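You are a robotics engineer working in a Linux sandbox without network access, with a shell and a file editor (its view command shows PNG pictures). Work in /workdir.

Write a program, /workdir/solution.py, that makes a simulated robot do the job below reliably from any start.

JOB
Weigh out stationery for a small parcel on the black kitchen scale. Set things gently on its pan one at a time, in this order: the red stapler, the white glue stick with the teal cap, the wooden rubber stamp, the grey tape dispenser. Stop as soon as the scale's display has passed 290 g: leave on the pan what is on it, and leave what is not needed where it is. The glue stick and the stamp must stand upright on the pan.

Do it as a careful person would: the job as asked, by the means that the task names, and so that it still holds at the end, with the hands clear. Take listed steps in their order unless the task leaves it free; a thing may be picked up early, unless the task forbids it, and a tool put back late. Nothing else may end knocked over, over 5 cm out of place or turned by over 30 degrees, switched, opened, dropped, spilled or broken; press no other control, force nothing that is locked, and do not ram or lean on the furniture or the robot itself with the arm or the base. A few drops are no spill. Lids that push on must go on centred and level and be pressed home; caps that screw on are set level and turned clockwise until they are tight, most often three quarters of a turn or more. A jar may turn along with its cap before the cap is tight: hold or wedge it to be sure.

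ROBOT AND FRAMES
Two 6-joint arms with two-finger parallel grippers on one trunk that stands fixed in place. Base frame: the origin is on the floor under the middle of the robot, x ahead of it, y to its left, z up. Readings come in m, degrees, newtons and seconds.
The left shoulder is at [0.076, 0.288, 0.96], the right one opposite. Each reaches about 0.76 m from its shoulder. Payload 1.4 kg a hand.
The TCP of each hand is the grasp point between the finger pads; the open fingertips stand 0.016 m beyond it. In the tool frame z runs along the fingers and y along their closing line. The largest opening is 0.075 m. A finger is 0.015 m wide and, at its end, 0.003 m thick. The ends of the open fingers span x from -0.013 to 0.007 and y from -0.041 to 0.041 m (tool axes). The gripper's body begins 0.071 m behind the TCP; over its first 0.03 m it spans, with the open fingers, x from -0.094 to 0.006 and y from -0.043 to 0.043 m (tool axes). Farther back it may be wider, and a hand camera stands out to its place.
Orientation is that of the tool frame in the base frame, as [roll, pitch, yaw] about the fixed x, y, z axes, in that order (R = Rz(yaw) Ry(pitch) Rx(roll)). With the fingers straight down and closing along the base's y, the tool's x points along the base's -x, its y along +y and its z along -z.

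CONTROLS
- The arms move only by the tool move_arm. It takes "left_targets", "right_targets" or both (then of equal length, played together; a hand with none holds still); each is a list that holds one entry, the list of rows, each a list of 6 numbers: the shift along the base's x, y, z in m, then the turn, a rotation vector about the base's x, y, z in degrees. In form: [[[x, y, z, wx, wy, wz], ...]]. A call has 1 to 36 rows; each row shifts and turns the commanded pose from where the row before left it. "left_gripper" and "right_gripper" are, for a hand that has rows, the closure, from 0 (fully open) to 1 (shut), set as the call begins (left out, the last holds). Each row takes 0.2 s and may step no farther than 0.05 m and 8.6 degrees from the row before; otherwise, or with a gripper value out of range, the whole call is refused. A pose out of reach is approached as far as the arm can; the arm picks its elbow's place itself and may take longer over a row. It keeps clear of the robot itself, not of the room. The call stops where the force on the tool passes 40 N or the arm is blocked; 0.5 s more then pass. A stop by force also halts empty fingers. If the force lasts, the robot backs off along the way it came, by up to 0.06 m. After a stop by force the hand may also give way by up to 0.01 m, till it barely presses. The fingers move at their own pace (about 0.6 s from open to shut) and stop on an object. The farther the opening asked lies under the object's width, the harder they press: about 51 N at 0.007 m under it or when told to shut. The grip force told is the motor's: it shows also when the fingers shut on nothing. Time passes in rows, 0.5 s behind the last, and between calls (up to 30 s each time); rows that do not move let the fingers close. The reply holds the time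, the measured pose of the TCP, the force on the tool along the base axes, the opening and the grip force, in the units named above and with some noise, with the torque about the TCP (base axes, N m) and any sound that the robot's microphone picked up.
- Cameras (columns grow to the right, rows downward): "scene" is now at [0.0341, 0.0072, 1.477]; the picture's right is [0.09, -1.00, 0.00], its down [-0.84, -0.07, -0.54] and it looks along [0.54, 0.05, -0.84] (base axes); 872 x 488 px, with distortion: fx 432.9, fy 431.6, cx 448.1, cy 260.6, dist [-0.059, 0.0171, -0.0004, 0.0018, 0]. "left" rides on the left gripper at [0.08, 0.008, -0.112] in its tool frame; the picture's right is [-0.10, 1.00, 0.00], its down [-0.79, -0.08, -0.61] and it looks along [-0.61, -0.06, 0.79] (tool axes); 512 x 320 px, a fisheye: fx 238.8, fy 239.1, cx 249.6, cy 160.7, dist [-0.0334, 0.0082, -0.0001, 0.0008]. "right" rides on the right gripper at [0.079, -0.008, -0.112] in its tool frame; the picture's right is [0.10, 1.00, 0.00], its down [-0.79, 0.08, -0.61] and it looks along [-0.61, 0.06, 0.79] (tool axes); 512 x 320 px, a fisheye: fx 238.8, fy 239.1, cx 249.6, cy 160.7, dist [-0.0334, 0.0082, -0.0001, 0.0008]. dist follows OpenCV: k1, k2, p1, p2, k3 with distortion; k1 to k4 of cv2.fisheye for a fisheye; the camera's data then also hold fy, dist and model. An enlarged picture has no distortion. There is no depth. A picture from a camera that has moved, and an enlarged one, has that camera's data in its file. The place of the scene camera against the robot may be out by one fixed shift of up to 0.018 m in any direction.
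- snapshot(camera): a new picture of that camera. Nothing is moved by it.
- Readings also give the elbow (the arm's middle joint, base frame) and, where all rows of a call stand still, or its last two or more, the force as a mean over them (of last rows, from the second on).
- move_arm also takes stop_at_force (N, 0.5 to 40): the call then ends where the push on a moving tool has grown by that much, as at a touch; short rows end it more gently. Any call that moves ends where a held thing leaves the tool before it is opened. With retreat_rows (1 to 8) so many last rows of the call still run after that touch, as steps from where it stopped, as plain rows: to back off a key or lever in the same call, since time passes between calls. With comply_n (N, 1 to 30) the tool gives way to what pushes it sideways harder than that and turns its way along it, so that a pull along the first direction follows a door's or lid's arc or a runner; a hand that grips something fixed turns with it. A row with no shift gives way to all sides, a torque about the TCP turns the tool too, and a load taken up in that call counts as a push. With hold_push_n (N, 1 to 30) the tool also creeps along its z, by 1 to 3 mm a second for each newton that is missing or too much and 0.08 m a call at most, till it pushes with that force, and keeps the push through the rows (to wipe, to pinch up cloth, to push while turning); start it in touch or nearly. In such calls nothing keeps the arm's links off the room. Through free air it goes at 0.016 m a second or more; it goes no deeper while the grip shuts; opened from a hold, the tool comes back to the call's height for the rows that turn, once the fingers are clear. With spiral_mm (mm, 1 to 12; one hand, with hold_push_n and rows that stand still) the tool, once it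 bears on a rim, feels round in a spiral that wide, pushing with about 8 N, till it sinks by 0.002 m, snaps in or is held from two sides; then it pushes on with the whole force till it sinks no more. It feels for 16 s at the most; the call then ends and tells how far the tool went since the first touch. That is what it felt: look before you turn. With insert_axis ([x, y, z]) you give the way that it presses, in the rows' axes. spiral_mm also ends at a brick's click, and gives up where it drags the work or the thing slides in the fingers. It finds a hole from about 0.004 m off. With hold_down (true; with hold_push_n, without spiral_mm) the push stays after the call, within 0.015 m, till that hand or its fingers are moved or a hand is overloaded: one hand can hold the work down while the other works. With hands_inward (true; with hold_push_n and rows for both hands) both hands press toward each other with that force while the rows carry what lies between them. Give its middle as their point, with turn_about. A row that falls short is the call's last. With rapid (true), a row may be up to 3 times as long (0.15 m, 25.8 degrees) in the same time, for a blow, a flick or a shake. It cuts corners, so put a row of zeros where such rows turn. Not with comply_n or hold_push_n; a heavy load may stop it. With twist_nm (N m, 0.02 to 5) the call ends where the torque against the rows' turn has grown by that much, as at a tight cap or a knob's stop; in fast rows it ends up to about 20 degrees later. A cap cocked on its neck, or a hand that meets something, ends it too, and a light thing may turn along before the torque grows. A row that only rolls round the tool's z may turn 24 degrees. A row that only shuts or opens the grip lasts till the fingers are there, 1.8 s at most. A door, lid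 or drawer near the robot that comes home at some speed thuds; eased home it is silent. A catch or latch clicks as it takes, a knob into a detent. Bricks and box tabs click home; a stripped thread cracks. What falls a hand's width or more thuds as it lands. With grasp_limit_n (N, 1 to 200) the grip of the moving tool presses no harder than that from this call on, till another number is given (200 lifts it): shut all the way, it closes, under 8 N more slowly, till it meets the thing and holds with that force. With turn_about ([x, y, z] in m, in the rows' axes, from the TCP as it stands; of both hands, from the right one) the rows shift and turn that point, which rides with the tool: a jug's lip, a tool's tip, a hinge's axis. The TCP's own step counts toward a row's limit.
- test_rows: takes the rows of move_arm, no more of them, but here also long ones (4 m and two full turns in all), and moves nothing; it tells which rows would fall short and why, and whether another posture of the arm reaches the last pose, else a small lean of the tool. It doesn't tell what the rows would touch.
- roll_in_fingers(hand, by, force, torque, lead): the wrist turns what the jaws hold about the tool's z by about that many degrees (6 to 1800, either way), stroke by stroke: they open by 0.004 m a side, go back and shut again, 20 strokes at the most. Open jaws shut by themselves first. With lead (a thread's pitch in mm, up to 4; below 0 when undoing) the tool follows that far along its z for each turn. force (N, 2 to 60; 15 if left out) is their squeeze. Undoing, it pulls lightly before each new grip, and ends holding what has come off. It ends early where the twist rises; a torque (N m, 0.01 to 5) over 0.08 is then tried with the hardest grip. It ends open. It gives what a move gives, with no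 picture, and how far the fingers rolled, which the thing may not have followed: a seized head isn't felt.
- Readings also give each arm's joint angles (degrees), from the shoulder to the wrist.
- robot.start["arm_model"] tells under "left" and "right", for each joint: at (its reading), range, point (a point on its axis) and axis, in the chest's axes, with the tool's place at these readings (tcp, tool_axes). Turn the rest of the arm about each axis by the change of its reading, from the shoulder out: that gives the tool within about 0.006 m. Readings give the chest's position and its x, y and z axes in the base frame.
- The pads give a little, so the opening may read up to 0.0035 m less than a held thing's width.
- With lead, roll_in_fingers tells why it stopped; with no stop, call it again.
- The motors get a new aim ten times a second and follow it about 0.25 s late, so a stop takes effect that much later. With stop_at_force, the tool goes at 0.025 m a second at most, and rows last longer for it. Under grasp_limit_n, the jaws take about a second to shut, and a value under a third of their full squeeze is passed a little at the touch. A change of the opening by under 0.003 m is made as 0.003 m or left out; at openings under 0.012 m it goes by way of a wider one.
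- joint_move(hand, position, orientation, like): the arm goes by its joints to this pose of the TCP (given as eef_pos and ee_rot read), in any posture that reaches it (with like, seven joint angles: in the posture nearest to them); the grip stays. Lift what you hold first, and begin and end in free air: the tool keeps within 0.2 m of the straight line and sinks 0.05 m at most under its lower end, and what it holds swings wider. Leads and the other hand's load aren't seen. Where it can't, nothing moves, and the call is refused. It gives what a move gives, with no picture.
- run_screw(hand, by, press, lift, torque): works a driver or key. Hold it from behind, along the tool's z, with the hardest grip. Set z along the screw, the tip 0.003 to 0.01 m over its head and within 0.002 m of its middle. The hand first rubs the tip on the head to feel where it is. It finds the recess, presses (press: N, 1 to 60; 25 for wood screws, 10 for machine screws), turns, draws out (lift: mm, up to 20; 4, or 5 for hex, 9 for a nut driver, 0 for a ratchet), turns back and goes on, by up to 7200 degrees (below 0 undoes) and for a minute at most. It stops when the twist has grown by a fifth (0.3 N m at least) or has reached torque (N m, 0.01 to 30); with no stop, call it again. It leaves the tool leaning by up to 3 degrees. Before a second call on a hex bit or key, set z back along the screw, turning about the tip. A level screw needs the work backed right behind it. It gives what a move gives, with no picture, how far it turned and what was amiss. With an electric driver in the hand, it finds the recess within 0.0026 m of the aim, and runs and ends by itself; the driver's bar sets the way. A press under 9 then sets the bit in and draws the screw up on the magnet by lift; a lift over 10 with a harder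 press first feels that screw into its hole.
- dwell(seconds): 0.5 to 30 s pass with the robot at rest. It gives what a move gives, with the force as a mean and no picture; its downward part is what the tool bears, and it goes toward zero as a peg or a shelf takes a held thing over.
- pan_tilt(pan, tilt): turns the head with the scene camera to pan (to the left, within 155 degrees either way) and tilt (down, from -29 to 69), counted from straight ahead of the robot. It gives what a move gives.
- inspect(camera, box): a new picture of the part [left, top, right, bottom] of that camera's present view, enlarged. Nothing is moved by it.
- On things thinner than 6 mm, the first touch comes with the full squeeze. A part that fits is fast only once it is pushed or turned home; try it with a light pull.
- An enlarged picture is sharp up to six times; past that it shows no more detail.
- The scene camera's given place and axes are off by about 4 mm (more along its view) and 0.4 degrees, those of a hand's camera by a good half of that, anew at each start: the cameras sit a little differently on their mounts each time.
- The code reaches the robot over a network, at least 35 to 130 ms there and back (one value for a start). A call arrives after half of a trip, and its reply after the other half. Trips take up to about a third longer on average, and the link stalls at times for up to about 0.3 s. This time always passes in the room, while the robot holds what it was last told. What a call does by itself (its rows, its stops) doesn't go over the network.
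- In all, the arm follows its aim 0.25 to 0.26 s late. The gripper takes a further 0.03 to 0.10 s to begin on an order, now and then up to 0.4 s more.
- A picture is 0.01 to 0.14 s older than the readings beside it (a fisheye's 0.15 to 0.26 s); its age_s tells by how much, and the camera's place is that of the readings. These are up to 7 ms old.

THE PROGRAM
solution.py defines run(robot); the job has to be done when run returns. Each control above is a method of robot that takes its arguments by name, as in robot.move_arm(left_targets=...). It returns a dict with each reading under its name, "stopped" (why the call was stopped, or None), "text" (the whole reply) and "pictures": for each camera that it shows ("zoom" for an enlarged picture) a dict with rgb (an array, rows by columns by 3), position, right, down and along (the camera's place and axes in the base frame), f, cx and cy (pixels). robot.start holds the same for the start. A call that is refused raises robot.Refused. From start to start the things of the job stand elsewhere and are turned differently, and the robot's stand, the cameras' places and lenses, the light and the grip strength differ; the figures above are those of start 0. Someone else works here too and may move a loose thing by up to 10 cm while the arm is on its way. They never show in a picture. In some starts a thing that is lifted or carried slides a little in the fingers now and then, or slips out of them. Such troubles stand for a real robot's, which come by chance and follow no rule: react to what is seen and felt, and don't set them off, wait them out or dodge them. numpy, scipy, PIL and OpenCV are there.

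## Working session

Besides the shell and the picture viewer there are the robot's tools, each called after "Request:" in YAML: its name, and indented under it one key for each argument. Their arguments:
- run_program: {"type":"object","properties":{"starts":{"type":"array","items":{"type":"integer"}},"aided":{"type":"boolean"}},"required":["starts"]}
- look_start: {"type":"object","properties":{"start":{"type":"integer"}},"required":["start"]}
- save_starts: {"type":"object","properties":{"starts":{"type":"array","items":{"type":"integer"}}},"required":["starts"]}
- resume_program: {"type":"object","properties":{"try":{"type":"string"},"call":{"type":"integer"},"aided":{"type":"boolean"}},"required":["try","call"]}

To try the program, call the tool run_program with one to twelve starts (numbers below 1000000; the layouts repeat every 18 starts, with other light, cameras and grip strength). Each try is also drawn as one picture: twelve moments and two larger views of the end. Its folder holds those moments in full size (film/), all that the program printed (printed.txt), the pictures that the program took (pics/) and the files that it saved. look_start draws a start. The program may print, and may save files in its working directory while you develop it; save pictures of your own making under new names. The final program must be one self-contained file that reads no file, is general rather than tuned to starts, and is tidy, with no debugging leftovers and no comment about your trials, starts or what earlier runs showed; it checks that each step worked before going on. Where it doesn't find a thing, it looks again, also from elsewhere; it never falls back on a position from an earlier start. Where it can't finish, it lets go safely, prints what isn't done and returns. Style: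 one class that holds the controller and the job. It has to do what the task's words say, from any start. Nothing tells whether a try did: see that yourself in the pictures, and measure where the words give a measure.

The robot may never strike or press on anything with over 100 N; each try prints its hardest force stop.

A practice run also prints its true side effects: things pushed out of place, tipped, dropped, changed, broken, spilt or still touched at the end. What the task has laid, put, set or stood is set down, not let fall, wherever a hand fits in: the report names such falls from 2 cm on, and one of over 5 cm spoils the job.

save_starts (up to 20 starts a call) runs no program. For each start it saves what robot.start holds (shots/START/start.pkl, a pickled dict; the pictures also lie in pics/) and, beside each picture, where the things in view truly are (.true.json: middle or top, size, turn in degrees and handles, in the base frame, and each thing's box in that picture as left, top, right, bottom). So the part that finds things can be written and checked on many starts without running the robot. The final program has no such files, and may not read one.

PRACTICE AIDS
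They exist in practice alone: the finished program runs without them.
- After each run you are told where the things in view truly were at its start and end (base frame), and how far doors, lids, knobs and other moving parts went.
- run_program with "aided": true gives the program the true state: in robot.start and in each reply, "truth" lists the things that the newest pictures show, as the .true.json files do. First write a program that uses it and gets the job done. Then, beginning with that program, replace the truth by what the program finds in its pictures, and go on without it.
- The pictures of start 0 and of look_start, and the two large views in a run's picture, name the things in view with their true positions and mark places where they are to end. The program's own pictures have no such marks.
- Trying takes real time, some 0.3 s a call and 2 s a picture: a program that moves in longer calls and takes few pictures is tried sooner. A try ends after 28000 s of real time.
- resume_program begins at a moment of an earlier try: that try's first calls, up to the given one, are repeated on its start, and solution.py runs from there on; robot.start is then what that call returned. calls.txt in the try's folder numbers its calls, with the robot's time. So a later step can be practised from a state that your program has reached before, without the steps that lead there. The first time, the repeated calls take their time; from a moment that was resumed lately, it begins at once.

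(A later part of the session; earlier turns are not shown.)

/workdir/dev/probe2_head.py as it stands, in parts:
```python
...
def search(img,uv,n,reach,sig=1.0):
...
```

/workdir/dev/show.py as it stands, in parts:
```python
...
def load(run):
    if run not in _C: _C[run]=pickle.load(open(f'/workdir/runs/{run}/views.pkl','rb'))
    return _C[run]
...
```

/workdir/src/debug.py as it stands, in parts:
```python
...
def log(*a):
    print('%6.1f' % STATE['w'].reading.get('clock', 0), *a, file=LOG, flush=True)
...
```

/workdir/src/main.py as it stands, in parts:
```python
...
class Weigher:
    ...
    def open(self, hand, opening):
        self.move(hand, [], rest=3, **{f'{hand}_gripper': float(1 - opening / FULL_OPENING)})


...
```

```bash
cd /workdir && sed -n 258,286p src/cls.py; ls runs | tail -8; grep -v "fit #\|sight\|display" runs/016_start2228/log.txt | sed -n 1,400p | cut -c1-220 | tail -120
```

```text
        costs += crowding(clearance(apply(goals, lattice(SHAPES[name])), 0, self.obstacles(name)) + 0.003)
        costs += 2 * self.hides_display(hand, goals @ inverse(hold))
        best = np.inf, None, None
        for k in np.argsort(costs)[:8]:
            if costs[k] < min(limit, best[0]):
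                cost, route = self.route(hand, name, hold, goals[k])
                if costs[k] + cost < best[0]:
                    best = costs[k] + cost, goals[k], route
        return best

    def route(self, hand, name, hold, goal):
        """The best low way to carry a thing to over its goal: the cost and the tool's poses."""
        shape, obstacles = SHAPES[name], self.obstacles(name) + self.floors()
        step = step_between(self.poses[name], goal)
        length = np.hypot(*step[:2])
        share = np.linspace(0, 1, 3 + int(max(length, 0.12 * np.linalg.norm(step[3:])) / 0.012))[:, None]
        bulges = np.array([0, 0.15, -0.15, 0.3, -0.3, 0.5, -0.5])
        aside = bulges[:, None, None] * 4 * share * (1 - share) * np.r_[np.cross(UP, step[:3]), 0, 0, 0]
        ways = resting(shape, stepped(self.poses[name], (share * step + aside).reshape(-1, 6)), self.desk)
        tools = ways @ inverse(hold)
        lifts = np.maximum(lift_needed(apply(ways, lattice(shape)), 0, obstacles),
                           lift_needed(*self.spheres(hand, tools, self.handling(name)['width']), obstacles))
        lifts = maximum_filter1d(lifts.reshape(len(bulges), -1), 3) + CARRY_HEIGHT
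        tools = raised(tools, lifts.ravel())
        costs = np.maximum(lifts.max(axis=1) - 0.04, 0) / 0.008 + 15 * length * bulges ** 2
        costs += 0.3 * self.strain(hand, tools, 1).reshape(lifts.shape).mean(axis=1)
        return costs.min(), tools.reshape(*lifts.shape, 4, 4)[np.argmin(costs)]

    def pose_costs(self, hand, name, tools):
015_start2163
015_start2182
015_start2207
015_start2216
016_start2163
016_start2182
016_start2196
016_start2228
 212.3    test_rows left hand would fall short: row 1, 2, 3, 4, 5, 6, 7, 8, 9, 10, 11, 12, 13, 14, 15, 16, 17, 18, 19, 20, 21, 22 (row 1: joint 4 at its end (1 is at the shoulder); short by 0.291 m and 106.0 degrees; no 
 212.3    test_rows left hand would fall short: row 1, 2, 3, 4, 5, 6, 7, 8, 9, 10, 11, 12, 13, 14, 15, 16, 17, 18, 19, 20, 21, 22, 23 (row 1: joint 4 at its end (1 is at the shoulder); short by 0.279 m and 92.0 degrees; 
 212.3    test_rows left hand would fall short: row 1, 2, 3, 4, 5, 6, 7, 8, 9, 10, 11, 12, 13, 14, 15, 16, 17, 18, 19, 20, 21, 22, 23 (row 1: joint 4 at its end (1 is at the shoulder); short by 0.273 m and 81.0 degrees; 
 212.3    test_rows left hand would fall short: row 1, 2, 3, 4, 5, 6, 7, 8, 9, 10, 11, 12, 13, 14, 15, 16, 17, 18, 19, 20, 21, 22 (row 1: joint 4 at its end (1 is at the shoulder); short by 0.292 m and 106.0 degrees; no 
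 212.3    test_rows left hand would fall short: row 1, 2, 3, 4, 5, 6, 7, 8, 9, 10, 11, 12, 13, 14, 15, 16, 17, 18, 19, 20, 21, 22 (row 1: joint 4 at its end (1 is at the shoulder); short by 0.292 m and 107.0 degrees; no 
 212.3    test_rows right hand would fall short: row 2 (row 2: the arm would meet the other arm; short by 0.104 m and 0.0 degrees; another posture of the arm reaches the last pose)
 212.3 PLAN rubber stamp right (0.436 0.234 0.741 yaw -170 lean 0.8) heading 45 tilt 50 2.6s
 221.5    move right 1 [437. 222. 912.] miss [0.9 -12.6 -7.8 | -1.7 1.5 -0.4] w 74.7 f 1 F [-8.8, -14.6, -2.0]
 221.5 CLOSE_IN right rubber stamp
 222.8    move right 0 [437. 222. 912.] miss [0.9 -12.6 -7.4 | -1.6 1.4 -0.4] w 74.7 f 1 F [-5.4, -9.8, -1.5]
 222.8   spot (0.439 0.241 0.746 yaw -170 lean 0.7) vs truth [0.7 4.4] yaw 1 tilt 0
 224.4    move right 1 [452. 247. 894.] miss [12.1 6.4 37.0 | 2.8 -3.7 -1.3] w 75.0 f 2 F [1.0, -1.7, 7.4]
 225.6    move right 1 [452. 251. 888.] miss [12.4 10.2 31.8 | 3.6 -3.9 -0.8] w 74.7 f 0 F [-1.1, -3.2, 9.8]
 226.8    move right 1 [451. 252. 885.] miss [11.0 11.5 28.1 | 3.6 -3.5 -0.2] w 74.7 f 1 F [-4.1, -7.6, 10.5]
 227.6    move right 1 [451. 253. 884.] miss [11.1 11.8 27.7 | 3.6 -3.5 -0.2] w 74.9 f 2 F [-4.4, -8.1, 11.3]
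 227.6   spot (0.436 0.243 0.742 yaw -170 lean 0.9) vs truth [-2.5  6.5] yaw 1 tilt 0
 228.4    move right 1 [451. 253. 884.] miss [14.0 9.6 81.9 | 3.6 -3.6 0.0] w 74.9 f 1 F [-4.2, -7.9, 10.3]
 229.2    move right 1 [451. 253. 884.] miss [14.0 9.6 81.9 | 3.6 -3.6 0.0] w 74.9 f 1 F [-3.5, -7.9, 10.2]
 230.0    move right 1 [450. 253. 884.] miss [13.5 9.5 81.5 | 3.6 -3.6 0.0] w 74.9 f 1 F [-3.8, -8.1, 11.7]
 230.8    move right 1 [450. 253. 884.] miss [13.5 9.5 81.4 | 3.6 -3.6 -0.1] w 74.9 f 1 F [-4.1, -7.6, 11.2]
 230.8   spot (0.436 0.243 0.742 yaw -170 lean 0.8) vs truth [-2.8  6.6] yaw 1 tilt 0
 231.6    move right 1 [450. 253. 884.] miss [13.7 9.4 81.7 | 3.5 -3.6 0.1] w 74.9 f 0 F [-3.5, -6.8, 9.5]
 232.4    move right 1 [450. 253. 884.] miss [13.7 9.4 81.6 | 3.5 -3.6 0.1] w 74.9 f 1 F [-3.6, -6.5, 10.9]
 233.2    move right 1 [450. 253. 883.] miss [13.7 9.4 81.5 | 3.5 -3.4 0.2] w 74.9 f 1 F [-3.7, -7.0, 10.9]
 233.9    move right 1 [450. 253. 883.] miss [13.6 9.4 81.4 | 3.5 -3.4 0.2] w 74.9 f 1 F [-4.6, -7.4, 11.1]
 233.9   spot (0.436 0.243 0.742 yaw -170 lean 0.8) vs truth [-2.8  6.6] yaw 1 tilt 0
 234.8    move right 1 [450. 253. 883.] miss [13.8 9.5 81.6 | 3.6 -3.5 0.2] w 74.9 f 1 F [-3.9, -7.0, 9.8]
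 235.6    move right 1 [450. 253. 883.] miss [13.7 9.5 81.5 | 3.6 -3.5 0.2] w 74.9 f 1 F [-5.0, -7.5, 10.2]
 236.3    move right 1 [450. 253. 883.] miss [13.7 9.5 81.4 | 3.6 -3.5 0.2] w 74.9 f 1 F [-3.4, -8.1, 10.7]
 237.1    move right 1 [450. 253. 883.] miss [13.7 9.5 81.3 | 3.6 -3.5 0.2] w 74.9 f 1 F [-3.1, -8.0, 10.1]
 237.1    test_rows left hand would fall short: row 1, 2, 3, 4, 5, 6, 7, 8, 9, 10, 11, 12, 13, 14, 15, 16, 17, 18, 19, 20, 21, 22, 23 (row 1: joint 4 at its end (1 is at the shoulder); short by 0.287 m and 77.0 degrees; 
 237.1    test_rows left hand would fall short: row 1, 2, 3, 4, 5, 6, 7, 8, 9, 10, 11, 12, 13, 14, 15, 16, 17, 18, 19, 20, 21, 22, 23, 24 (row 1: joint 4 at its end (1 is at the shoulder); short by 0.286 m and 62.0 degre
 237.1    test_rows left hand would fall short: row 1, 2, 3, 4, 5, 6, 7, 8, 9, 10, 11, 12, 13, 14, 15, 16, 17, 18, 19, 20, 21, 22, 23, 24 (row 1: joint 4 at its end (1 is at the shoulder); short by 0.286 m and 78.0 degre
 237.1    test_rows left hand would fall short: row 1, 2, 3, 4, 5, 6, 7, 8, 9, 10, 11, 12, 13, 14, 15, 16, 17, 18, 19, 20, 21, 22, 23, 24 (row 1: joint 4 at its end (1 is at the shoulder); short by 0.286 m and 65.0 degre
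 237.1    test_rows left hand would fall short: row 1, 2, 3, 4, 5, 6, 7, 8, 9, 10, 11, 12, 13, 14, 15, 16, 17, 18, 19, 20, 21, 22, 23 (row 1: joint 4 at its end (1 is at the shoulder); short by 0.287 m and 76.0 degrees; 
 237.1    test_rows left hand would fall short: row 1, 2, 3, 4, 5, 6, 7, 8, 9, 10, 11, 12, 13, 14, 15, 16, 17, 18, 19, 20, 21, 22, 23, 24 (row 1: joint 4 at its end (1 is at the shoulder); short by 0.287 m and 61.0 degre
 237.1    test_rows left hand would fall short: row 1, 2, 3, 4, 5, 6, 7, 8, 9, 10, 11, 12, 13, 14, 15, 16, 17, 18, 19, 20, 21, 22, 23, 24 (row 1: joint 4 at its end (1 is at the shoulder); short by 0.286 m and 79.0 degre
 237.1    test_rows left hand would fall short: row 1, 2, 3, 4, 5, 6, 7, 8, 9, 10, 11, 12, 13, 14, 15, 16, 17, 18, 19, 20, 21, 22, 23, 24 (row 1: joint 4 at its end (1 is at the shoulder); short by 0.284 m and 66.0 degre
 237.1    test_rows left hand would fall short: row 1, 2, 3, 4, 5, 6, 7, 8, 9, 10, 11, 12, 13, 14, 15, 16, 17, 18, 19, 20, 21, 22, 23 (row 1: joint 4 at its end (1 is at the shoulder); short by 0.287 m and 75.0 degrees; 
 237.1    test_rows left hand would fall short: row 1, 2, 3, 4, 5, 6, 7, 8, 9, 10, 11, 12, 13, 14, 15, 16, 17, 18, 19, 20, 21, 22, 23 (row 1: joint 4 at its end (1 is at the shoulder); short by 0.287 m and 60.0 degrees; 
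 237.1    test_rows left hand would fall short: row 1, 2, 3, 4, 5, 6, 7, 8, 9, 10, 11, 12, 13, 14, 15, 16, 17, 18, 19, 20, 21, 22, 23, 24 (row 1: joint 4 at its end (1 is at the shoulder); short by 0.284 m and 81.0 degre
 237.1    test_rows left hand would fall short: row 1, 2, 3, 4, 5, 6, 7, 8, 9, 10, 11, 12, 13, 14, 15, 16, 17, 18, 19, 20, 21, 22, 23, 24 (row 1: joint 4 at its end (1 is at the shoulder); short by 0.284 m and 68.0 degre
 237.1    test_rows left hand would fall short: row 1, 2, 3, 4, 5, 6, 7, 8, 9, 10, 11, 12, 13, 14, 15, 16, 17, 18, 19, 20, 21, 22, 23 (row 1: joint 4 at its end (1 is at the shoulder); short by 0.287 m and 60.0 degrees; 
 237.1    test_rows left hand would fall short: row 1, 2, 3, 4, 5, 6, 7, 8, 9, 10, 11, 12, 13, 14, 15, 16, 17, 18, 19, 20, 21, 22, 23 (row 1: joint 4 at its end (1 is at the shoulder); short by 0.286 m and 45.0 degrees; 
 237.1    test_rows left hand would fall short: row 1, 2, 3, 4, 5, 6, 7, 8, 9, 10, 11, 12, 13, 14, 15, 16, 17, 18, 19, 20, 21, 22, 23, 24 (row 1: joint 4 at its end (1 is at the shoulder); short by 0.284 m and 83.0 degre
 237.1    test_rows left hand would fall short: row 1, 2, 3, 4, 5, 6, 7, 8, 9, 10, 11, 12, 13, 14, 15, 16, 17, 18, 19, 20, 21, 22, 23, 24 (row 1: joint 4 at its end (1 is at the shoulder); short by 0.282 m and 71.0 degre
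 237.1    test_rows left hand would fall short: row 1, 2, 3, 4, 5, 6, 7, 8, 9, 10, 11, 12, 13, 14, 15, 16, 17, 18, 19, 20, 21, 22, 23 (row 1: joint 4 at its end (1 is at the shoulder); short by 0.288 m and 105.0 degrees;
 237.1    test_rows left hand would fall short: row 1, 2, 3, 4, 5, 6, 7, 8, 9, 10, 11, 12, 13, 14, 15, 16, 17, 18, 19, 20, 21, 22, 23, 24 (row 1: joint 4 at its end (1 is at the shoulder); short by 0.284 m and 85.0 degre
 237.1    test_rows left hand would fall short: row 1, 2, 3, 4, 5, 6, 7, 8, 9, 10, 11, 12, 13, 14, 15, 16, 17, 18, 19, 20, 21, 22, 23, 24 (row 1: joint 4 at its end (1 is at the shoulder); short by 0.282 m and 73.0 degre
 237.1    test_rows left hand would fall short: row 1, 2, 3, 4, 5, 6, 7, 8, 9, 10, 11, 12, 13, 14, 15, 16, 17, 18, 19, 20, 21, 22, 23 (row 1: joint 4 at its end (1 is at the shoulder); short by 0.288 m and 105.0 degrees;
 237.1    test_rows left hand would fall short: row 1, 2, 3, 4, 5, 6, 7, 8, 9, 10, 11, 12, 13, 14, 15, 16, 17, 18, 19, 20, 21, 22, 23, 24 (row 1: joint 4 at its end (1 is at the shoulder); short by 0.282 m and 87.0 degre
 237.1    test_rows left hand would fall short: row 1, 2, 3, 4, 5, 6, 7, 8, 9, 10, 11, 12, 13, 14, 15, 16, 17, 18, 19, 20, 21, 22, 23, 24 (row 1: joint 4 at its end (1 is at the shoulder); short by 0.28 m and 76.0 degree
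 237.1    test_rows left hand would fall short: row 1, 2, 3, 4, 5, 6, 7, 8, 9, 10, 11, 12, 13, 14, 15, 16, 17, 18, 19, 20, 21, 22, 23 (row 1: joint 4 at its end (1 is at the shoulder); short by 0.288 m and 105.0 degrees;
 237.1    test_rows left hand would fall short: row 1, 2, 3, 4, 5, 6, 7, 8, 9, 10, 11, 12, 13, 14, 15, 16, 17, 18, 19, 20, 21, 22, 23, 24 (row 1: joint 4 at its end (1 is at the shoulder); short by 0.278 m and 89.0 degre
 237.1    test_rows left hand would fall short: row 1, 2, 3, 4, 5, 6, 7, 8, 9, 10, 11, 12, 13, 14, 15, 16, 17, 18, 19, 20, 21, 22, 23, 24 (row 1: joint 4 at its end (1 is at the shoulder); short by 0.272 m and 77.0 degre
 237.1    test_rows left hand would fall short: row 1, 2, 3, 4, 5, 6, 7, 8, 9, 10, 11, 12, 13, 14, 15, 16, 17, 18, 19, 20, 21, 22, 23 (row 1: joint 4 at its end (1 is at the shoulder); short by 0.288 m and 106.0 degrees;
 237.1    test_rows left hand would fall short: row 1, 2, 3, 4, 5, 6, 7, 8, 9, 10, 11, 12, 13, 14, 15, 16, 17, 18, 19, 20, 21, 22, 23, 24 (row 1: joint 4 at its end (1 is at the shoulder); short by 0.275 m and 92.0 degre
 237.1    test_rows left hand would fall short: row 1, 2, 3, 4, 5, 6, 7, 8, 9, 10, 11, 12, 13, 14, 15, 16, 17, 18, 19, 20, 21, 22, 23, 24 (row 1: joint 4 at its end (1 is at the shoulder); short by 0.269 m and 81.0 degre
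 237.1    test_rows left hand would fall short: row 1, 2, 3, 4, 5, 6, 7, 8, 9, 10, 11, 12, 13, 14, 15, 16, 17, 18, 19, 20, 21, 22, 23 (row 1: joint 4 at its end (1 is at the shoulder); short by 0.288 m and 106.0 degrees;
 237.1    test_rows left hand would fall short: row 1, 2, 3, 4, 5, 6, 7, 8, 9, 10, 11, 12, 13, 14, 15, 16, 17, 18, 19, 20, 21, 22, 23, 24 (row 1: joint 4 at its end (1 is at the shoulder); short by 0.288 m and 107.0 degr
 237.1    test_rows right hand would fall short: row 1, 2 (row 1: the arm would meet the other arm; short by 0.037 m and 5.0 degrees; another posture of the arm reaches the last pose)
 237.1    test_rows right hand would fall short: row 2 (row 2: the arm would meet the other arm; short by 0.004 m and 0.0 degrees; another posture of the arm reaches the last pose)
 237.1 PLAN rubber stamp right (0.436 0.243 0.742 yaw -170 lean 0.8) heading 45 tilt 50 2.6s
 242.6    move right 1 [438. 238. 894.] miss [-9.9 -10.6 -40.7 | -3.7 4.1 0.7] w 74.7 f 0 F [2.8, 1.7, 3.0]
 243.6    move right 1 [432. 229. 900.] miss [-0.5 -7.9 -19.3 | -1.4 1.6 -0.7] w 74.9 f 1 F [3.4, -1.1, 0.5]
 243.6 CLOSE_IN right rubber stamp
 244.9    move right 0 [432. 229. 901.] miss [-0.6 -8.0 -19.1 | -1.4 1.6 -0.8] w 74.9 f 1 F [4.0, 0.1, 0.7]
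 244.9   spot (0.437 0.242 0.747 yaw -170 lean 0.9) vs truth [-1.2  5.4] yaw 1 tilt 0
 246.4    move right 1 [442. 246. 890.] miss [4.4 4.1 32.9 | 1.8 -1.5 -0.6] w 74.9 f 1 F [0.4, -4.7, 7.8]
 247.7    move right 1 [445. 250. 885.] miss [7.4 8.7 28.3 | 3.1 -2.5 -0.6] w 75.0 f 2 F [-2.5, -9.8, 10.2]
 248.9    move right 1 [447. 252. 882.] miss [8.9 9.8 24.7 | 3.0 -2.6 -0.5] w 75.0 f 2 F [-7.5, -16.1, 11.0]
 249.6    move right 1 [447. 252. 881.] miss [9.1 10.6 23.9 | 2.9 -2.5 -0.5] w 75.0 f 2 F [-1.2, -4.3, 11.8]
 249.6   spot (0.434 0.243 0.742 yaw -170 lean 0.9) vs truth [-3.8  6.4] yaw 1 tilt 0
 249.6    STOPPED stopped in row 6 (right hand): the arm was blocked (hand on the other arm); the commanded pose is now the measured one
 252.0    move right 1 [462. 266. 855.] miss [0.0 0.0 0.0 | 0.0 0.0 0.0] w 74.7 f 0 F [-5.7, -10.7, 0.7]
 252.0 !! close_in stopped in row 6 (right hand): the arm was blocked (hand on the other arm); the commanded pose is now the measured one
 252.0 !! take stopped in row 6 (right hand): the arm was blocked (hand on the other arm); the commanded pose is now the measured one
 253.0    move left 1 [490. 198. 924.] miss [0.0 1.3 -4.5 | -0.0 1.0 0.4] w 74.7 f 1 F [-4.4, 0.2, -4.9]
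 253.0    STOPPED stopped in row 12 (right hand): the arm was blocked (forearm on the other arm); the commanded pose is now the measured one
 255.9    move left 1 [ 306.  334. 1000.] miss [0.0 0.0 0.0 | 0.0 0.0 0.0] w 74.6 f 0 F [4.3, 3.5, 4.7]
 257.4    move left 1 [234. 375. 997.] miss [33.6 -15.1 -1.1 | -4.0 -10.2 2.6] w 75.0 f 2 F [15.8, -6.7, 5.8]
 257.4    STOPPED stopped in row 4 (right hand): the arm was blocked (forearm on the other arm); the commanded pose is now the measured one
 258.7    move right 1 [243. 391. 898.] miss [0.0 0.0 0.0 | 0.0 0.0 0.0] w 74.7 f 0 F [2.1, 9.9, 0.4]
 260.0    move left 1 [213. 380. 997.] miss [12.8 -10.0 -2.7 | -3.4 -3.4 0.6] w 75.0 f 2 F [4.7, -5.2, 2.2]
 261.4    move right 1 [203. 377. 895.] miss [-6.0 -4.7 -63.9 | -4.2 1.1 1.5] w 74.7 f 0 F [-4.3, -2.1, -15.1]
 261.4    STOPPED stopped in row 3 (right hand): the force on the tool passed its limit at 40 N (the readings are from after the stop) (hand on the other arm); the commanded pose is now the measured one
 262.4    move right 1 [203. 342. 906.] miss [0.0 0.0 0.0 | 0.0 0.0 0.0] w 74.7 f 0 F [-1.2, -4.2, 0.7]
 263.8    move left 1 [ 204.  343. 1005.] miss [3.3 -47.1 6.1 | -12.6 -3.3 2.0] w 75.0 f 2 F [6.5, -10.5, 7.2]
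 264.8    move right 1 [198. 337. 906.] miss [0.3 -7.4 -36.3 | -3.4 0.5 -0.5] w 74.0 f 0 F [-0.2, 1.7, -11.3]
 264.8    STOPPED stopped in row 2 (right hand): the force on the tool passed its limit at 40 N (the readings are from after the stop) (hand on the other arm); the commanded pose is now the measured one
 265.7    move right 1 [202. 340. 917.] miss [0.0 0.0 0.0 | 0.0 0.0 0.0] w 74.5 f 0 F [1.1, 0.1, -0.6]
 267.1    move left 1 [ 207.  337. 1005.] miss [6.7 -53.3 6.8 | -15.4 -3.0 2.9] w 75.0 f 2 F [6.2, -16.2, 8.5]
 268.0    move right 1 [200. 338. 915.] miss [1.0 -3.7 -27.3 | -2.3 0.1 -0.5] w 73.8 f 0 F [0.5, 3.1, -10.1]
 268.0    STOPPED stopped in row 2 (right hand): the force on the tool passed its limit at 40 N (the readings are from after the stop) (hand on the other arm); the commanded pose is now the measured one
 268.9    move right 1 [204. 339. 921.] miss [0.0 0.0 0.0 | 0.0 0.0 0.0] w 74.7 f 0 F [-2.1, -3.3, -1.4]
 270.5    move left 1 [ 208.  333. 1007.] miss [7.7 -56.7 8.4 | -16.1 -4.9 2.3] w 75.1 f 2 F [6.6, -15.5, 9.2]
 271.5    move right 1 [202. 336. 918.] miss [1.4 -5.3 -27.4 | -3.2 0.4 -0.5] w 73.8 f 0 F [2.6, 16.4, -7.4]
 271.5    STOPPED stopped in row 2 (right hand): the force on the tool passed its limit at 40 N (the readings are from after the stop) (hand on the other arm); the commanded pose is now the measured one
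 272.4    move right 1 [203. 341. 929.] miss [0.0 0.0 0.0 | 0.0 0.0 0.0] w 74.5 f 0 F [1.9, 12.6, -0.9]
 274.0    move left 1 [ 211.  328. 1005.] miss [10.0 -62.0 7.2 | -18.2 -4.2 3.0] w 75.1 f 2 F [5.3, -14.3, 7.9]
 274.9    move right 1 [202. 339. 926.] miss [0.6 -2.4 -21.3 | -1.5 0.2 -0.3] w 73.8 f 0 F [1.1, 1.8, -8.8]
 274.9    STOPPED stopped in row 2 (right hand): the force on the tool passed its limit at 41 N (the readings are from after the stop) (hand on the other arm); the commanded pose is now the measured one
 275.9    move right 1 [206. 345. 941.] miss [0.0 0.0 0.0 | 0.0 0.0 0.0] w 74.7 f 0 F [-2.0, -2.7, -0.3]
 277.4    move left 1 [ 211.  325. 1008.] miss [10.4 -65.7 9.7 | -18.4 -5.6 2.9] w 75.1 f 2 F [7.7, -16.4, 9.1]
 278.2    move right 1 [204. 346. 941.] miss [0.7 -1.2 -15.4 | -1.1 0.4 -0.5] w 73.7 f 0 F [0.0, -1.6, -7.3]
 278.2    STOPPED stopped in row 2 (right hand): the force on the tool passed its limit at 42 N (the readings are from after the stop) (hand on the other arm); the commanded pose is now the measured one
 279.1    move right 1 [207. 352. 953.] miss [0.0 0.0 0.0 | 0.0 0.0 0.0] w 74.7 f 0 F [0.4, 4.6, -0.2]
 280.6    move left 1 [ 211.  325. 1006.] miss [10.6 -65.7 7.7 | -19.4 -3.6 3.1] w 75.1 f 2 F [7.0, -16.6, 8.8]
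 280.6    STOPPED stopped in row 2 (right hand): the force on the tool passed its limit at 46 N (the readings are from after the stop) (hand on the other arm); the commanded pose is now the measured one
 281.6    move right 1 [207. 355. 960.] miss [0.0 0.0 0.0 | 0.0 0.0 0.0] w 74.7 f 0 F [-1.7, -6.0, -0.5]
 283.1    move left 1 [ 210.  322. 1009.] miss [8.8 -68.0 11.3 | -18.8 -5.0 3.1] w 75.1 f 2 F [6.9, -16.3, 8.0]
 283.1    STOPPED stopped in row 2 (right hand): the force on the tool passed its limit at 49 N (the readings are from after the stop) (hand on the other arm); the commanded pose is now the measured one
 284.1    move right 1 [207. 357. 973.] miss [0.0 0.0 0.0 | 0.0 0.0 0.0] w 74.7 f 0 F [0.0, -0.6, -1.1]
 285.6    move left 1 [ 207.  320. 1007.] miss [6.2 -69.9 8.7 | -19.9 -2.0 4.3] w 75.1 f 2 F [5.4, -17.8, 7.5]
 285.6    STOPPED stopped in row 2 (right hand): the force on the tool passed its limit at 47 N (the readings are from after the stop) (hand on the other arm); the commanded pose is now the measured one
 286.5    move right 1 [204. 358. 974.] miss [0.0 0.0 0.0 | 0.0 0.0 0.0] w 74.7 f 0 F [-1.6, -4.9, -1.6]
 288.1    move left 1 [ 205.  318. 1012.] miss [4.4 -72.1 14.1 | -19.9 -3.7 4.3] w 75.1 f 2 F [7.9, -16.4, 10.4]
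 288.1    STOPPED stopped in row 2 (right hand): the force on the tool passed its limit at 43 N (the readings are from after the stop) (hand on the other arm); the commanded pose is now the measured one
 289.0    move right 1 [203. 360. 979.] miss [0.0 0.0 0.0 | 0.0 0.0 0.0] w 74.7 f 0 F [-0.5, -1.8, -1.6]
 289.0 END cpu 23
```

```bash
cd /workdir && grep -v "fit #\|sight\|display\|test_rows" runs/016_start2228/log.txt | awk '$1>185 && $1<213' | cut -c1-200; python3 - <<'E'
import json,pickle
s=pickle.load(open('shots/0/start.pkl','rb'))
m=s['arm_model']['left']
for k in m: print(k, m[k])
E
```

```text
 189.4    move left 10 [494.  73. 847.] miss [0.8 0.3 -1.3 | 0.5 -0.1 0.3] w 23.8 f 29 F [-0.5, -0.9, -0.5]
 189.4   carry (0.543 0.057 0.789 yaw -57 lean 45.9) vs truth [ 0.9 -1.2] yaw 1 tilt 45 -> scale (0.048 0.060 0.018 yaw -0 lean 0.0) 14 top 42
 199.1    move left 14 [564.  65. 849.] miss [-2.3 -1.0 -5.3 | 0.4 0.4 0.8] w 23.8 f 30 F [4.6, 0.9, -2.3]
 199.1   carry (0.562 0.054 0.773 yaw 1 lean 0.5) vs truth [-1.5 -0.8] yaw 0 tilt 1 -> scale (0.048 0.060 0.018 yaw -0 lean 0.0) 3 top 38
 199.1 LOWER left
 201.0    move left 1 [569.  67. 844.] miss [2.9 0.5 4.7 | 0.0 -0.7 -0.1] w 23.8 f 30 F [5.5, 1.3, -1.6]
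 202.0    move left 1 [565.  66. 837.] miss [-1.2 -0.2 -2.1 | 0.1 0.3 0.1] w 23.8 f 30 F [0.8, -0.1, -0.2]
 203.0    move left 1 [568.  67. 840.] miss [2.0 0.7 5.6 | -0.2 -0.5 -0.3] w 23.8 f 29 F [2.1, -1.2, 0.5]
 203.9    move left 1 [564.  66. 833.] miss [-2.1 -0.4 -5.6 | -0.1 0.8 0.2] w 23.8 f 30 F [4.6, 0.6, -2.0]
 203.9 RELEASE left
 205.8    move left 0 [565.  65. 834.] miss [-0.8 -0.7 -4.9 | -0.3 0.3 0.2] w 74.7 f 0 F [5.7, 0.8, -2.7]
 207.6    move left 1 [564.  66. 950.] miss [-1.2 0.7 -0.3 | 0.1 0.6 -0.0] w 74.7 f 0 F [0.5, 0.1, -2.3]
 209.2    move left 1 [473. 145. 967.] miss [268.2 -246.7 -27.6 | -41.5 42.2 57.8] w 74.7 f 0 F [11.5, 2.4, 0.0]
 209.2 SURVEY
 209.2    recognise #189 glue stick at [605.  60. 782.] m0.95 v1.00 s170 (0.565 0.056 0.758 yaw 46 lean 0.3)
 209.2   find glue stick vs truth [-0.   0.4] yaw 46 tilt 0
 209.2 MAKE_SURE_OF scale
 209.2 MAKE_SURE_OF stapler
 209.2 MAKE_SURE_OF glue stick
 212.3    move left 1 [465. 150. 967.] miss [260.0 -241.7 -27.3 | -40.8 41.4 56.8] w 74.7 f 0 F [6.5, 0.9, 0.1]
 212.3 TAKE rubber stamp
 212.3 MAKE_SURE_OF rubber stamp
 212.3 PLAN rubber stamp right (0.436 0.234 0.741 yaw -170 lean 0.8) heading 45 tilt 50 2.6s
at [35.35, 23.19, 0.0, 85.1, 71.39, 90.31, 35.07]
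range [[-148.0, 173.0], [-88.0, 118.0], [0.0, 0.0], [2.0, 175.0], [-88.0, 88.0], [2.0, 178.0], [-118.0, 118.0]]
point [[0.06, 0.3, -0.0409], [0.0763, 0.2884, 0.0], [0.0763, 0.2884, 0.0], [0.1611, 0.2283, 0.2427], [0.3662, 0.0828, 0.2228], [0.3988, 0.0597, 0.149], [0.3668, 0.0826, 0.1135]]
axis [[0.0, 0.0, -1.0], [0.5786, 0.8156, 0.0], [0.0, 0.0, 0.0], [0.5786, 0.8156, 0.0], [0.5786, 0.8156, 0.0], [0.8156, -0.5785, 0.0056], [-0.0076, -0.0011, 1.0]]
slides [False, False, False, False, False, False, False]
tcp [0.3238, 0.083, -0.0179]
tool_axes [[-1.0, 0.0048, -0.0076], [0.0048, 1.0, 0.0011], [0.0076, 0.0011, -1.0]]
```

```bash
cd /workdir && ls runs | cut -d_ -f1 | sort | uniq -c | tr '\n' ' '; python3 - <<'E'
import glob,re,numpy as np
out=[]
for f in sorted(glob.glob('runs/*/log.txt')):
    if f<'runs/006' or '016_start2228' in f: continue
    for l in open(f):
        m=re.search(r'move (\w+) (\d+) .*miss \[(.*)\|(.*)\] w',l)
        if m:
            a=np.array(m[3].split(),float); b=np.array(m[4].split(),float)
            out.append((np.hypot(np.linalg.norm(a),1.3*np.linalg.norm(b)),f,l.strip()[:150]))
out.sort(reverse=True)
print(len(out), np.percentile([o[0] for o in out],[50,90,99,99.9]))
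for o in out[:14]: print('%.0f'%o[0],o[1][5:-8],o[2])
E
cat dev/plantest2.py
```

```text
      1 002       1 003       1 004       4 005       4 006       3 007       1 008       1 009       6 010       8 011      12 012      12 013       4 014       4 015       4 016 4748 [ 2.266837    5.73208513 16.1916547  53.1151713 ]
441 014_start2163 251.2    move right 1 [483. -96. 964.] miss [278.6 300.4 -33.0 | -66.5 24.4 99.4] w 75.0 f 0 F [-2.9, -4.0, -2.5]
422 016_start2196 303.3    move left 1 [360.  30. 943.] miss [157.8 -349.1 -61.8 | 62.6 18.0 -110.6] w 74.5 f 0 F [2.0, -5.9, 0.4]
417 014_start2163 252.8    move right 1 [ 469. -112.  967.] miss [264.4 283.9 -31.0 | -63.5 22.6 94.5] w 75.0 f 0 F [-3.3, -4.8, -1.7]
55 015_start2163 371.0    move left 1 [ 357. -187.  790.] miss [47.5 -21.8 -16.9 | 1.1 -0.2 1.1] w 69.5 f 0 F [1.7, -1.7, -4.5]
54 015_start2163 273.3    move left 1 [ 357. -189.  791.] miss [45.3 -24.5 -15.9 | 0.5 -0.3 0.4] w 69.1 f 0 F [2.2, -3.6, -5.2]
53 015_start2163 475.5    move left 1 [ 355. -187.  791.] miss [45.2 -22.4 -15.7 | 0.8 -0.3 0.4] w 69.1 f 0 F [2.4, -2.0, -3.9]
50 015_start2163 172.4    move left 1 [ 352. -195.  812.] miss [40.4 -28.3 6.8 | -3.5 -1.5 0.3] w 68.9 f 0 F [1.9, -2.4, -2.9]
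19 010_start3 128.4    move right 1 [571. -36. 897.] miss [-4.0 -1.9 -18.7 | -0.8 1.6 0.1] w 74.9 f 0 F [2.1, 0.7, -1.8]
19 010_start16 135.9    move left 1 [656. -31. 938.] miss [-2.6 1.2 -18.9 | 0.9 1.3 -0.0] w 74.8 f 0 F [-8.7, 4.0, -3.0]
18 010_start1 170.8    move right 1 [ 551. -102.  900.] miss [-3.1 -1.2 -17.9 | -0.8 1.7 0.1] w 75.0 f 0 F [-5.2, -2.9, -2.3]
18 012_start47112 92.9    move right 1 [588. -92. 949.] miss [8.2 2.2 15.8 | 1.2 -2.2 -0.2] w 75.1 f 0 F [4.1, 1.6, 1.1]
18 010_start1 126.7    move right 1 [ 626. -109.  900.] miss [-2.8 -1.7 -17.6 | -0.6 1.3 -0.0] w 59.8 f 0 F [1.7, -0.5, -2.3]
18 015_start2163 445.2    move left 1 [ 312. -136.  783.] miss [-3.4 7.1 -15.6 | 2.3 1.4 -0.0] w 47.1 f 22 F [0.8, -2.0, -4.9]
18 013_start1008 68.0    move right 1 [ 553. -281.  789.] miss [-9.5 -1.0 -14.6 | -0.3 2.5 -0.0] w 35.3 f 51 F [0.1, 0.9, -4.4]
import sys
mode=sys.argv[1]; N=int(sys.argv[2]); verbose=len(sys.argv)>3
sys.argv=sys.argv[:1]
exec(open('dev/plantest.py').read().split("if __name__")[0])
def clear(w,name,T,gap=0.01,scale=True):
    P=apply(T,lattice(SHAPES[name]))
    obs=w.obstacles(name)[3:]+(w.floors()[:1] if scale else [])
    P=P.copy(); P[:,2]=np.minimum(P[:,2],w.desk+0.01) if scale else P[:,2]
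    return clearance(P,0,obs)>gap and P[:,0].min()>0.235 and P[:,1].min()>-0.55
def placed(w,names):
    for n in names:
        w.begun.append(n); w.poses[n]=w.poses[SCALE]@pose([*HANDLING[n]['places'][0],PAN_TOP])
res=[]
for i in range(N):
    rng=np.random.default_rng(i); st=i%18; w=world(st)
    if mode=='moved':
        k=rng.integers(3); name=ORDER[k]; placed(w,ORDER[:k]); T0=w.poses[name]
        while True:
            a=rng.uniform(0,360); T=pose(T0[:3,3]+turn('z',a)[:,0]*rng.uniform(0.04,0.1),turn('z',rng.uniform(-30,30))@T0[:3,:3])
            if clear(w,name,T,0.02): break
    elif mode=='scale':
        T0=w.poses[SCALE]; name=None
        for _ in range(999):
            a=rng.uniform(0,360); w.poses[SCALE]=pose(T0[:3,3]+turn('z',a)[:,0]*rng.uniform(0.04,0.1),turn('z',rng.uniform(-20,20)))
            if all(clear(w,n,w.poses[n]) for n in ORDER): break
        o=[];ok=True
        for n in ORDER[:3]:
            w.begun.append(n); a,b=bring(w,n); o+=b; ok&=a
        res.append((ok,len(o)-2))
        if not ok or verbose: print(i,st,w.poses[SCALE][:2,3],' | '.join(o),flush=True)
        continue
    else:
        k={'glue':1,'stamp':2,'stapler':0}[mode.split('_')[0]]; name=ORDER[k]; placed(w,ORDER[:k]); T0=w.poses[name]
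        while True:
            att=ATTITUDES[name][rng.integers(1,len(ATTITUDES[name]))]; R=turn('z',rng.uniform(0,360))@turn('xy',att)
            if mode.endswith('_pan'):
                c=apply(w.poses[SCALE],[[rng.uniform(-.06,.08),rng.uniform(-.02,.07),0]])[0]
                T=resting(SHAPES[name],pose(c-R@middle(SHAPES[name]),R),w.desk+PAN_TOP)
                if clear(w,name,T,0.002,False): break
            else:
                c=T0[:3,3]+(w.poses[SCALE][:3,3]-T0[:3,3])*rng.uniform(0,.8)+np.r_[rng.normal(0,.04,2),0]
                T=resting(SHAPES[name],pose(c-R@middle(SHAPES[name]),R),w.desk)
                if clear(w,name,T,0.002): break
    w.poses[name]=T; w.begun.append(name)
    ok,o=bring(w,name); res.append((ok,len(o)))
    if not ok or verbose: print(i,st,name,T[:2,3],'yaw %.0f'%bearing(T[:3,2 if lean(T)>45 and HANDLING[name]['stands'] else 0]),'sc',w.poses[SCALE][:2,3],' | '.join(o),flush=True)
res=np.array(res); print(mode,'ok',res[:,0].mean(),'legs',np.bincount(res[res[:,0]==1,1]))
```

```bash
cd /workdir && cp src/head.py dev/head_before_swing.py && cp src/cls.py dev/cls_before_swing.py && cat dev/plantest.py
```

```text
import pickle,json,time,sys
exec(open('src/head.py').read()+open('src/cls.py').read())
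np.set_printoptions(precision=3,suppress=True,linewidth=200)
class Fake:
    Refused=KeyError
    def __init__(s,st): s.start=pickle.load(open(f'shots/{st}/start.pkl','rb'))
    def test_rows(s,**k): return {'text':''}
def world(st):
    T={}
    for c in ['scene','left','right']:
        for t in json.load(open(f'shots/{st}/pics/000_{c}.true.json'))['things']: T[t['name']]=t
    w=Weigher(Fake(st)); w.desk=.74; w.lost=set(); w.head=pose((0.03,0,1.477))
    w.poses={n:pose([*T[n]['centre'][:2],.74],turn('z',T[n]['yaw'])) for n in ORDER}
    w.poses[SCALE]=pose([*T['kitchen scale']['centre'][:2],.74])
    return w
def describe(w,hand,T):
    z=T[:3,2]; y=T[:3,1]; head=bearing(np.cross(y,UP)); f=turn('z',head)[:,0]
    return 'h%4.0f t%3.0f s%.1f'%(head,np.degrees(np.arctan2(z@f,-z[2])),w.strain(hand,T,0))
def bring(w,name,verbose=True,limit=4):
    out=[]
    for trip in range(limit):
        t=time.time()
        try: hand,grasp=w.plan(name)
        except RuntimeError as e: out.append('FAIL '+name); return False,out
        t=time.time()-t
        w.hold=inverse(grasp)@w.poses[name]
        goal,route=w.plan_carrying(hand,name,None)
        low=apply(route@w.hold,corners(SHAPES[name]))[...,2].min(1)-w.desk
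        w.poses[name]=goal; L=inverse(w.poses[SCALE])@goal
        out.append('%s %s>%s (%3.0f,%3.0f,%4.0f) z%2.0f %.1fs'%(hand[0],describe(w,hand,grasp),describe(w,hand,goal@inverse(w.hold)),L[0,3]*1e3,L[1,3]*1e3,bearing(L[:3,0]),low.max()*1e3,t))
        if w.is_placed(name): return True,out
    out.append('LOOP '+name); return False,out
if __name__=='__main__':
  for st in map(int,sys.argv[1:]) if sys.argv[1:] else range(18):
    w=world(st); o=[]
    for n in ORDER[:3]:
        w.begun.append(n); o+=bring(w,n)[1]
    print('%2d'%st,' | '.join(o),[len(w.viewpoints(h,w.poses[SCALE][:3,3])) for h in HANDS],flush=True)
```

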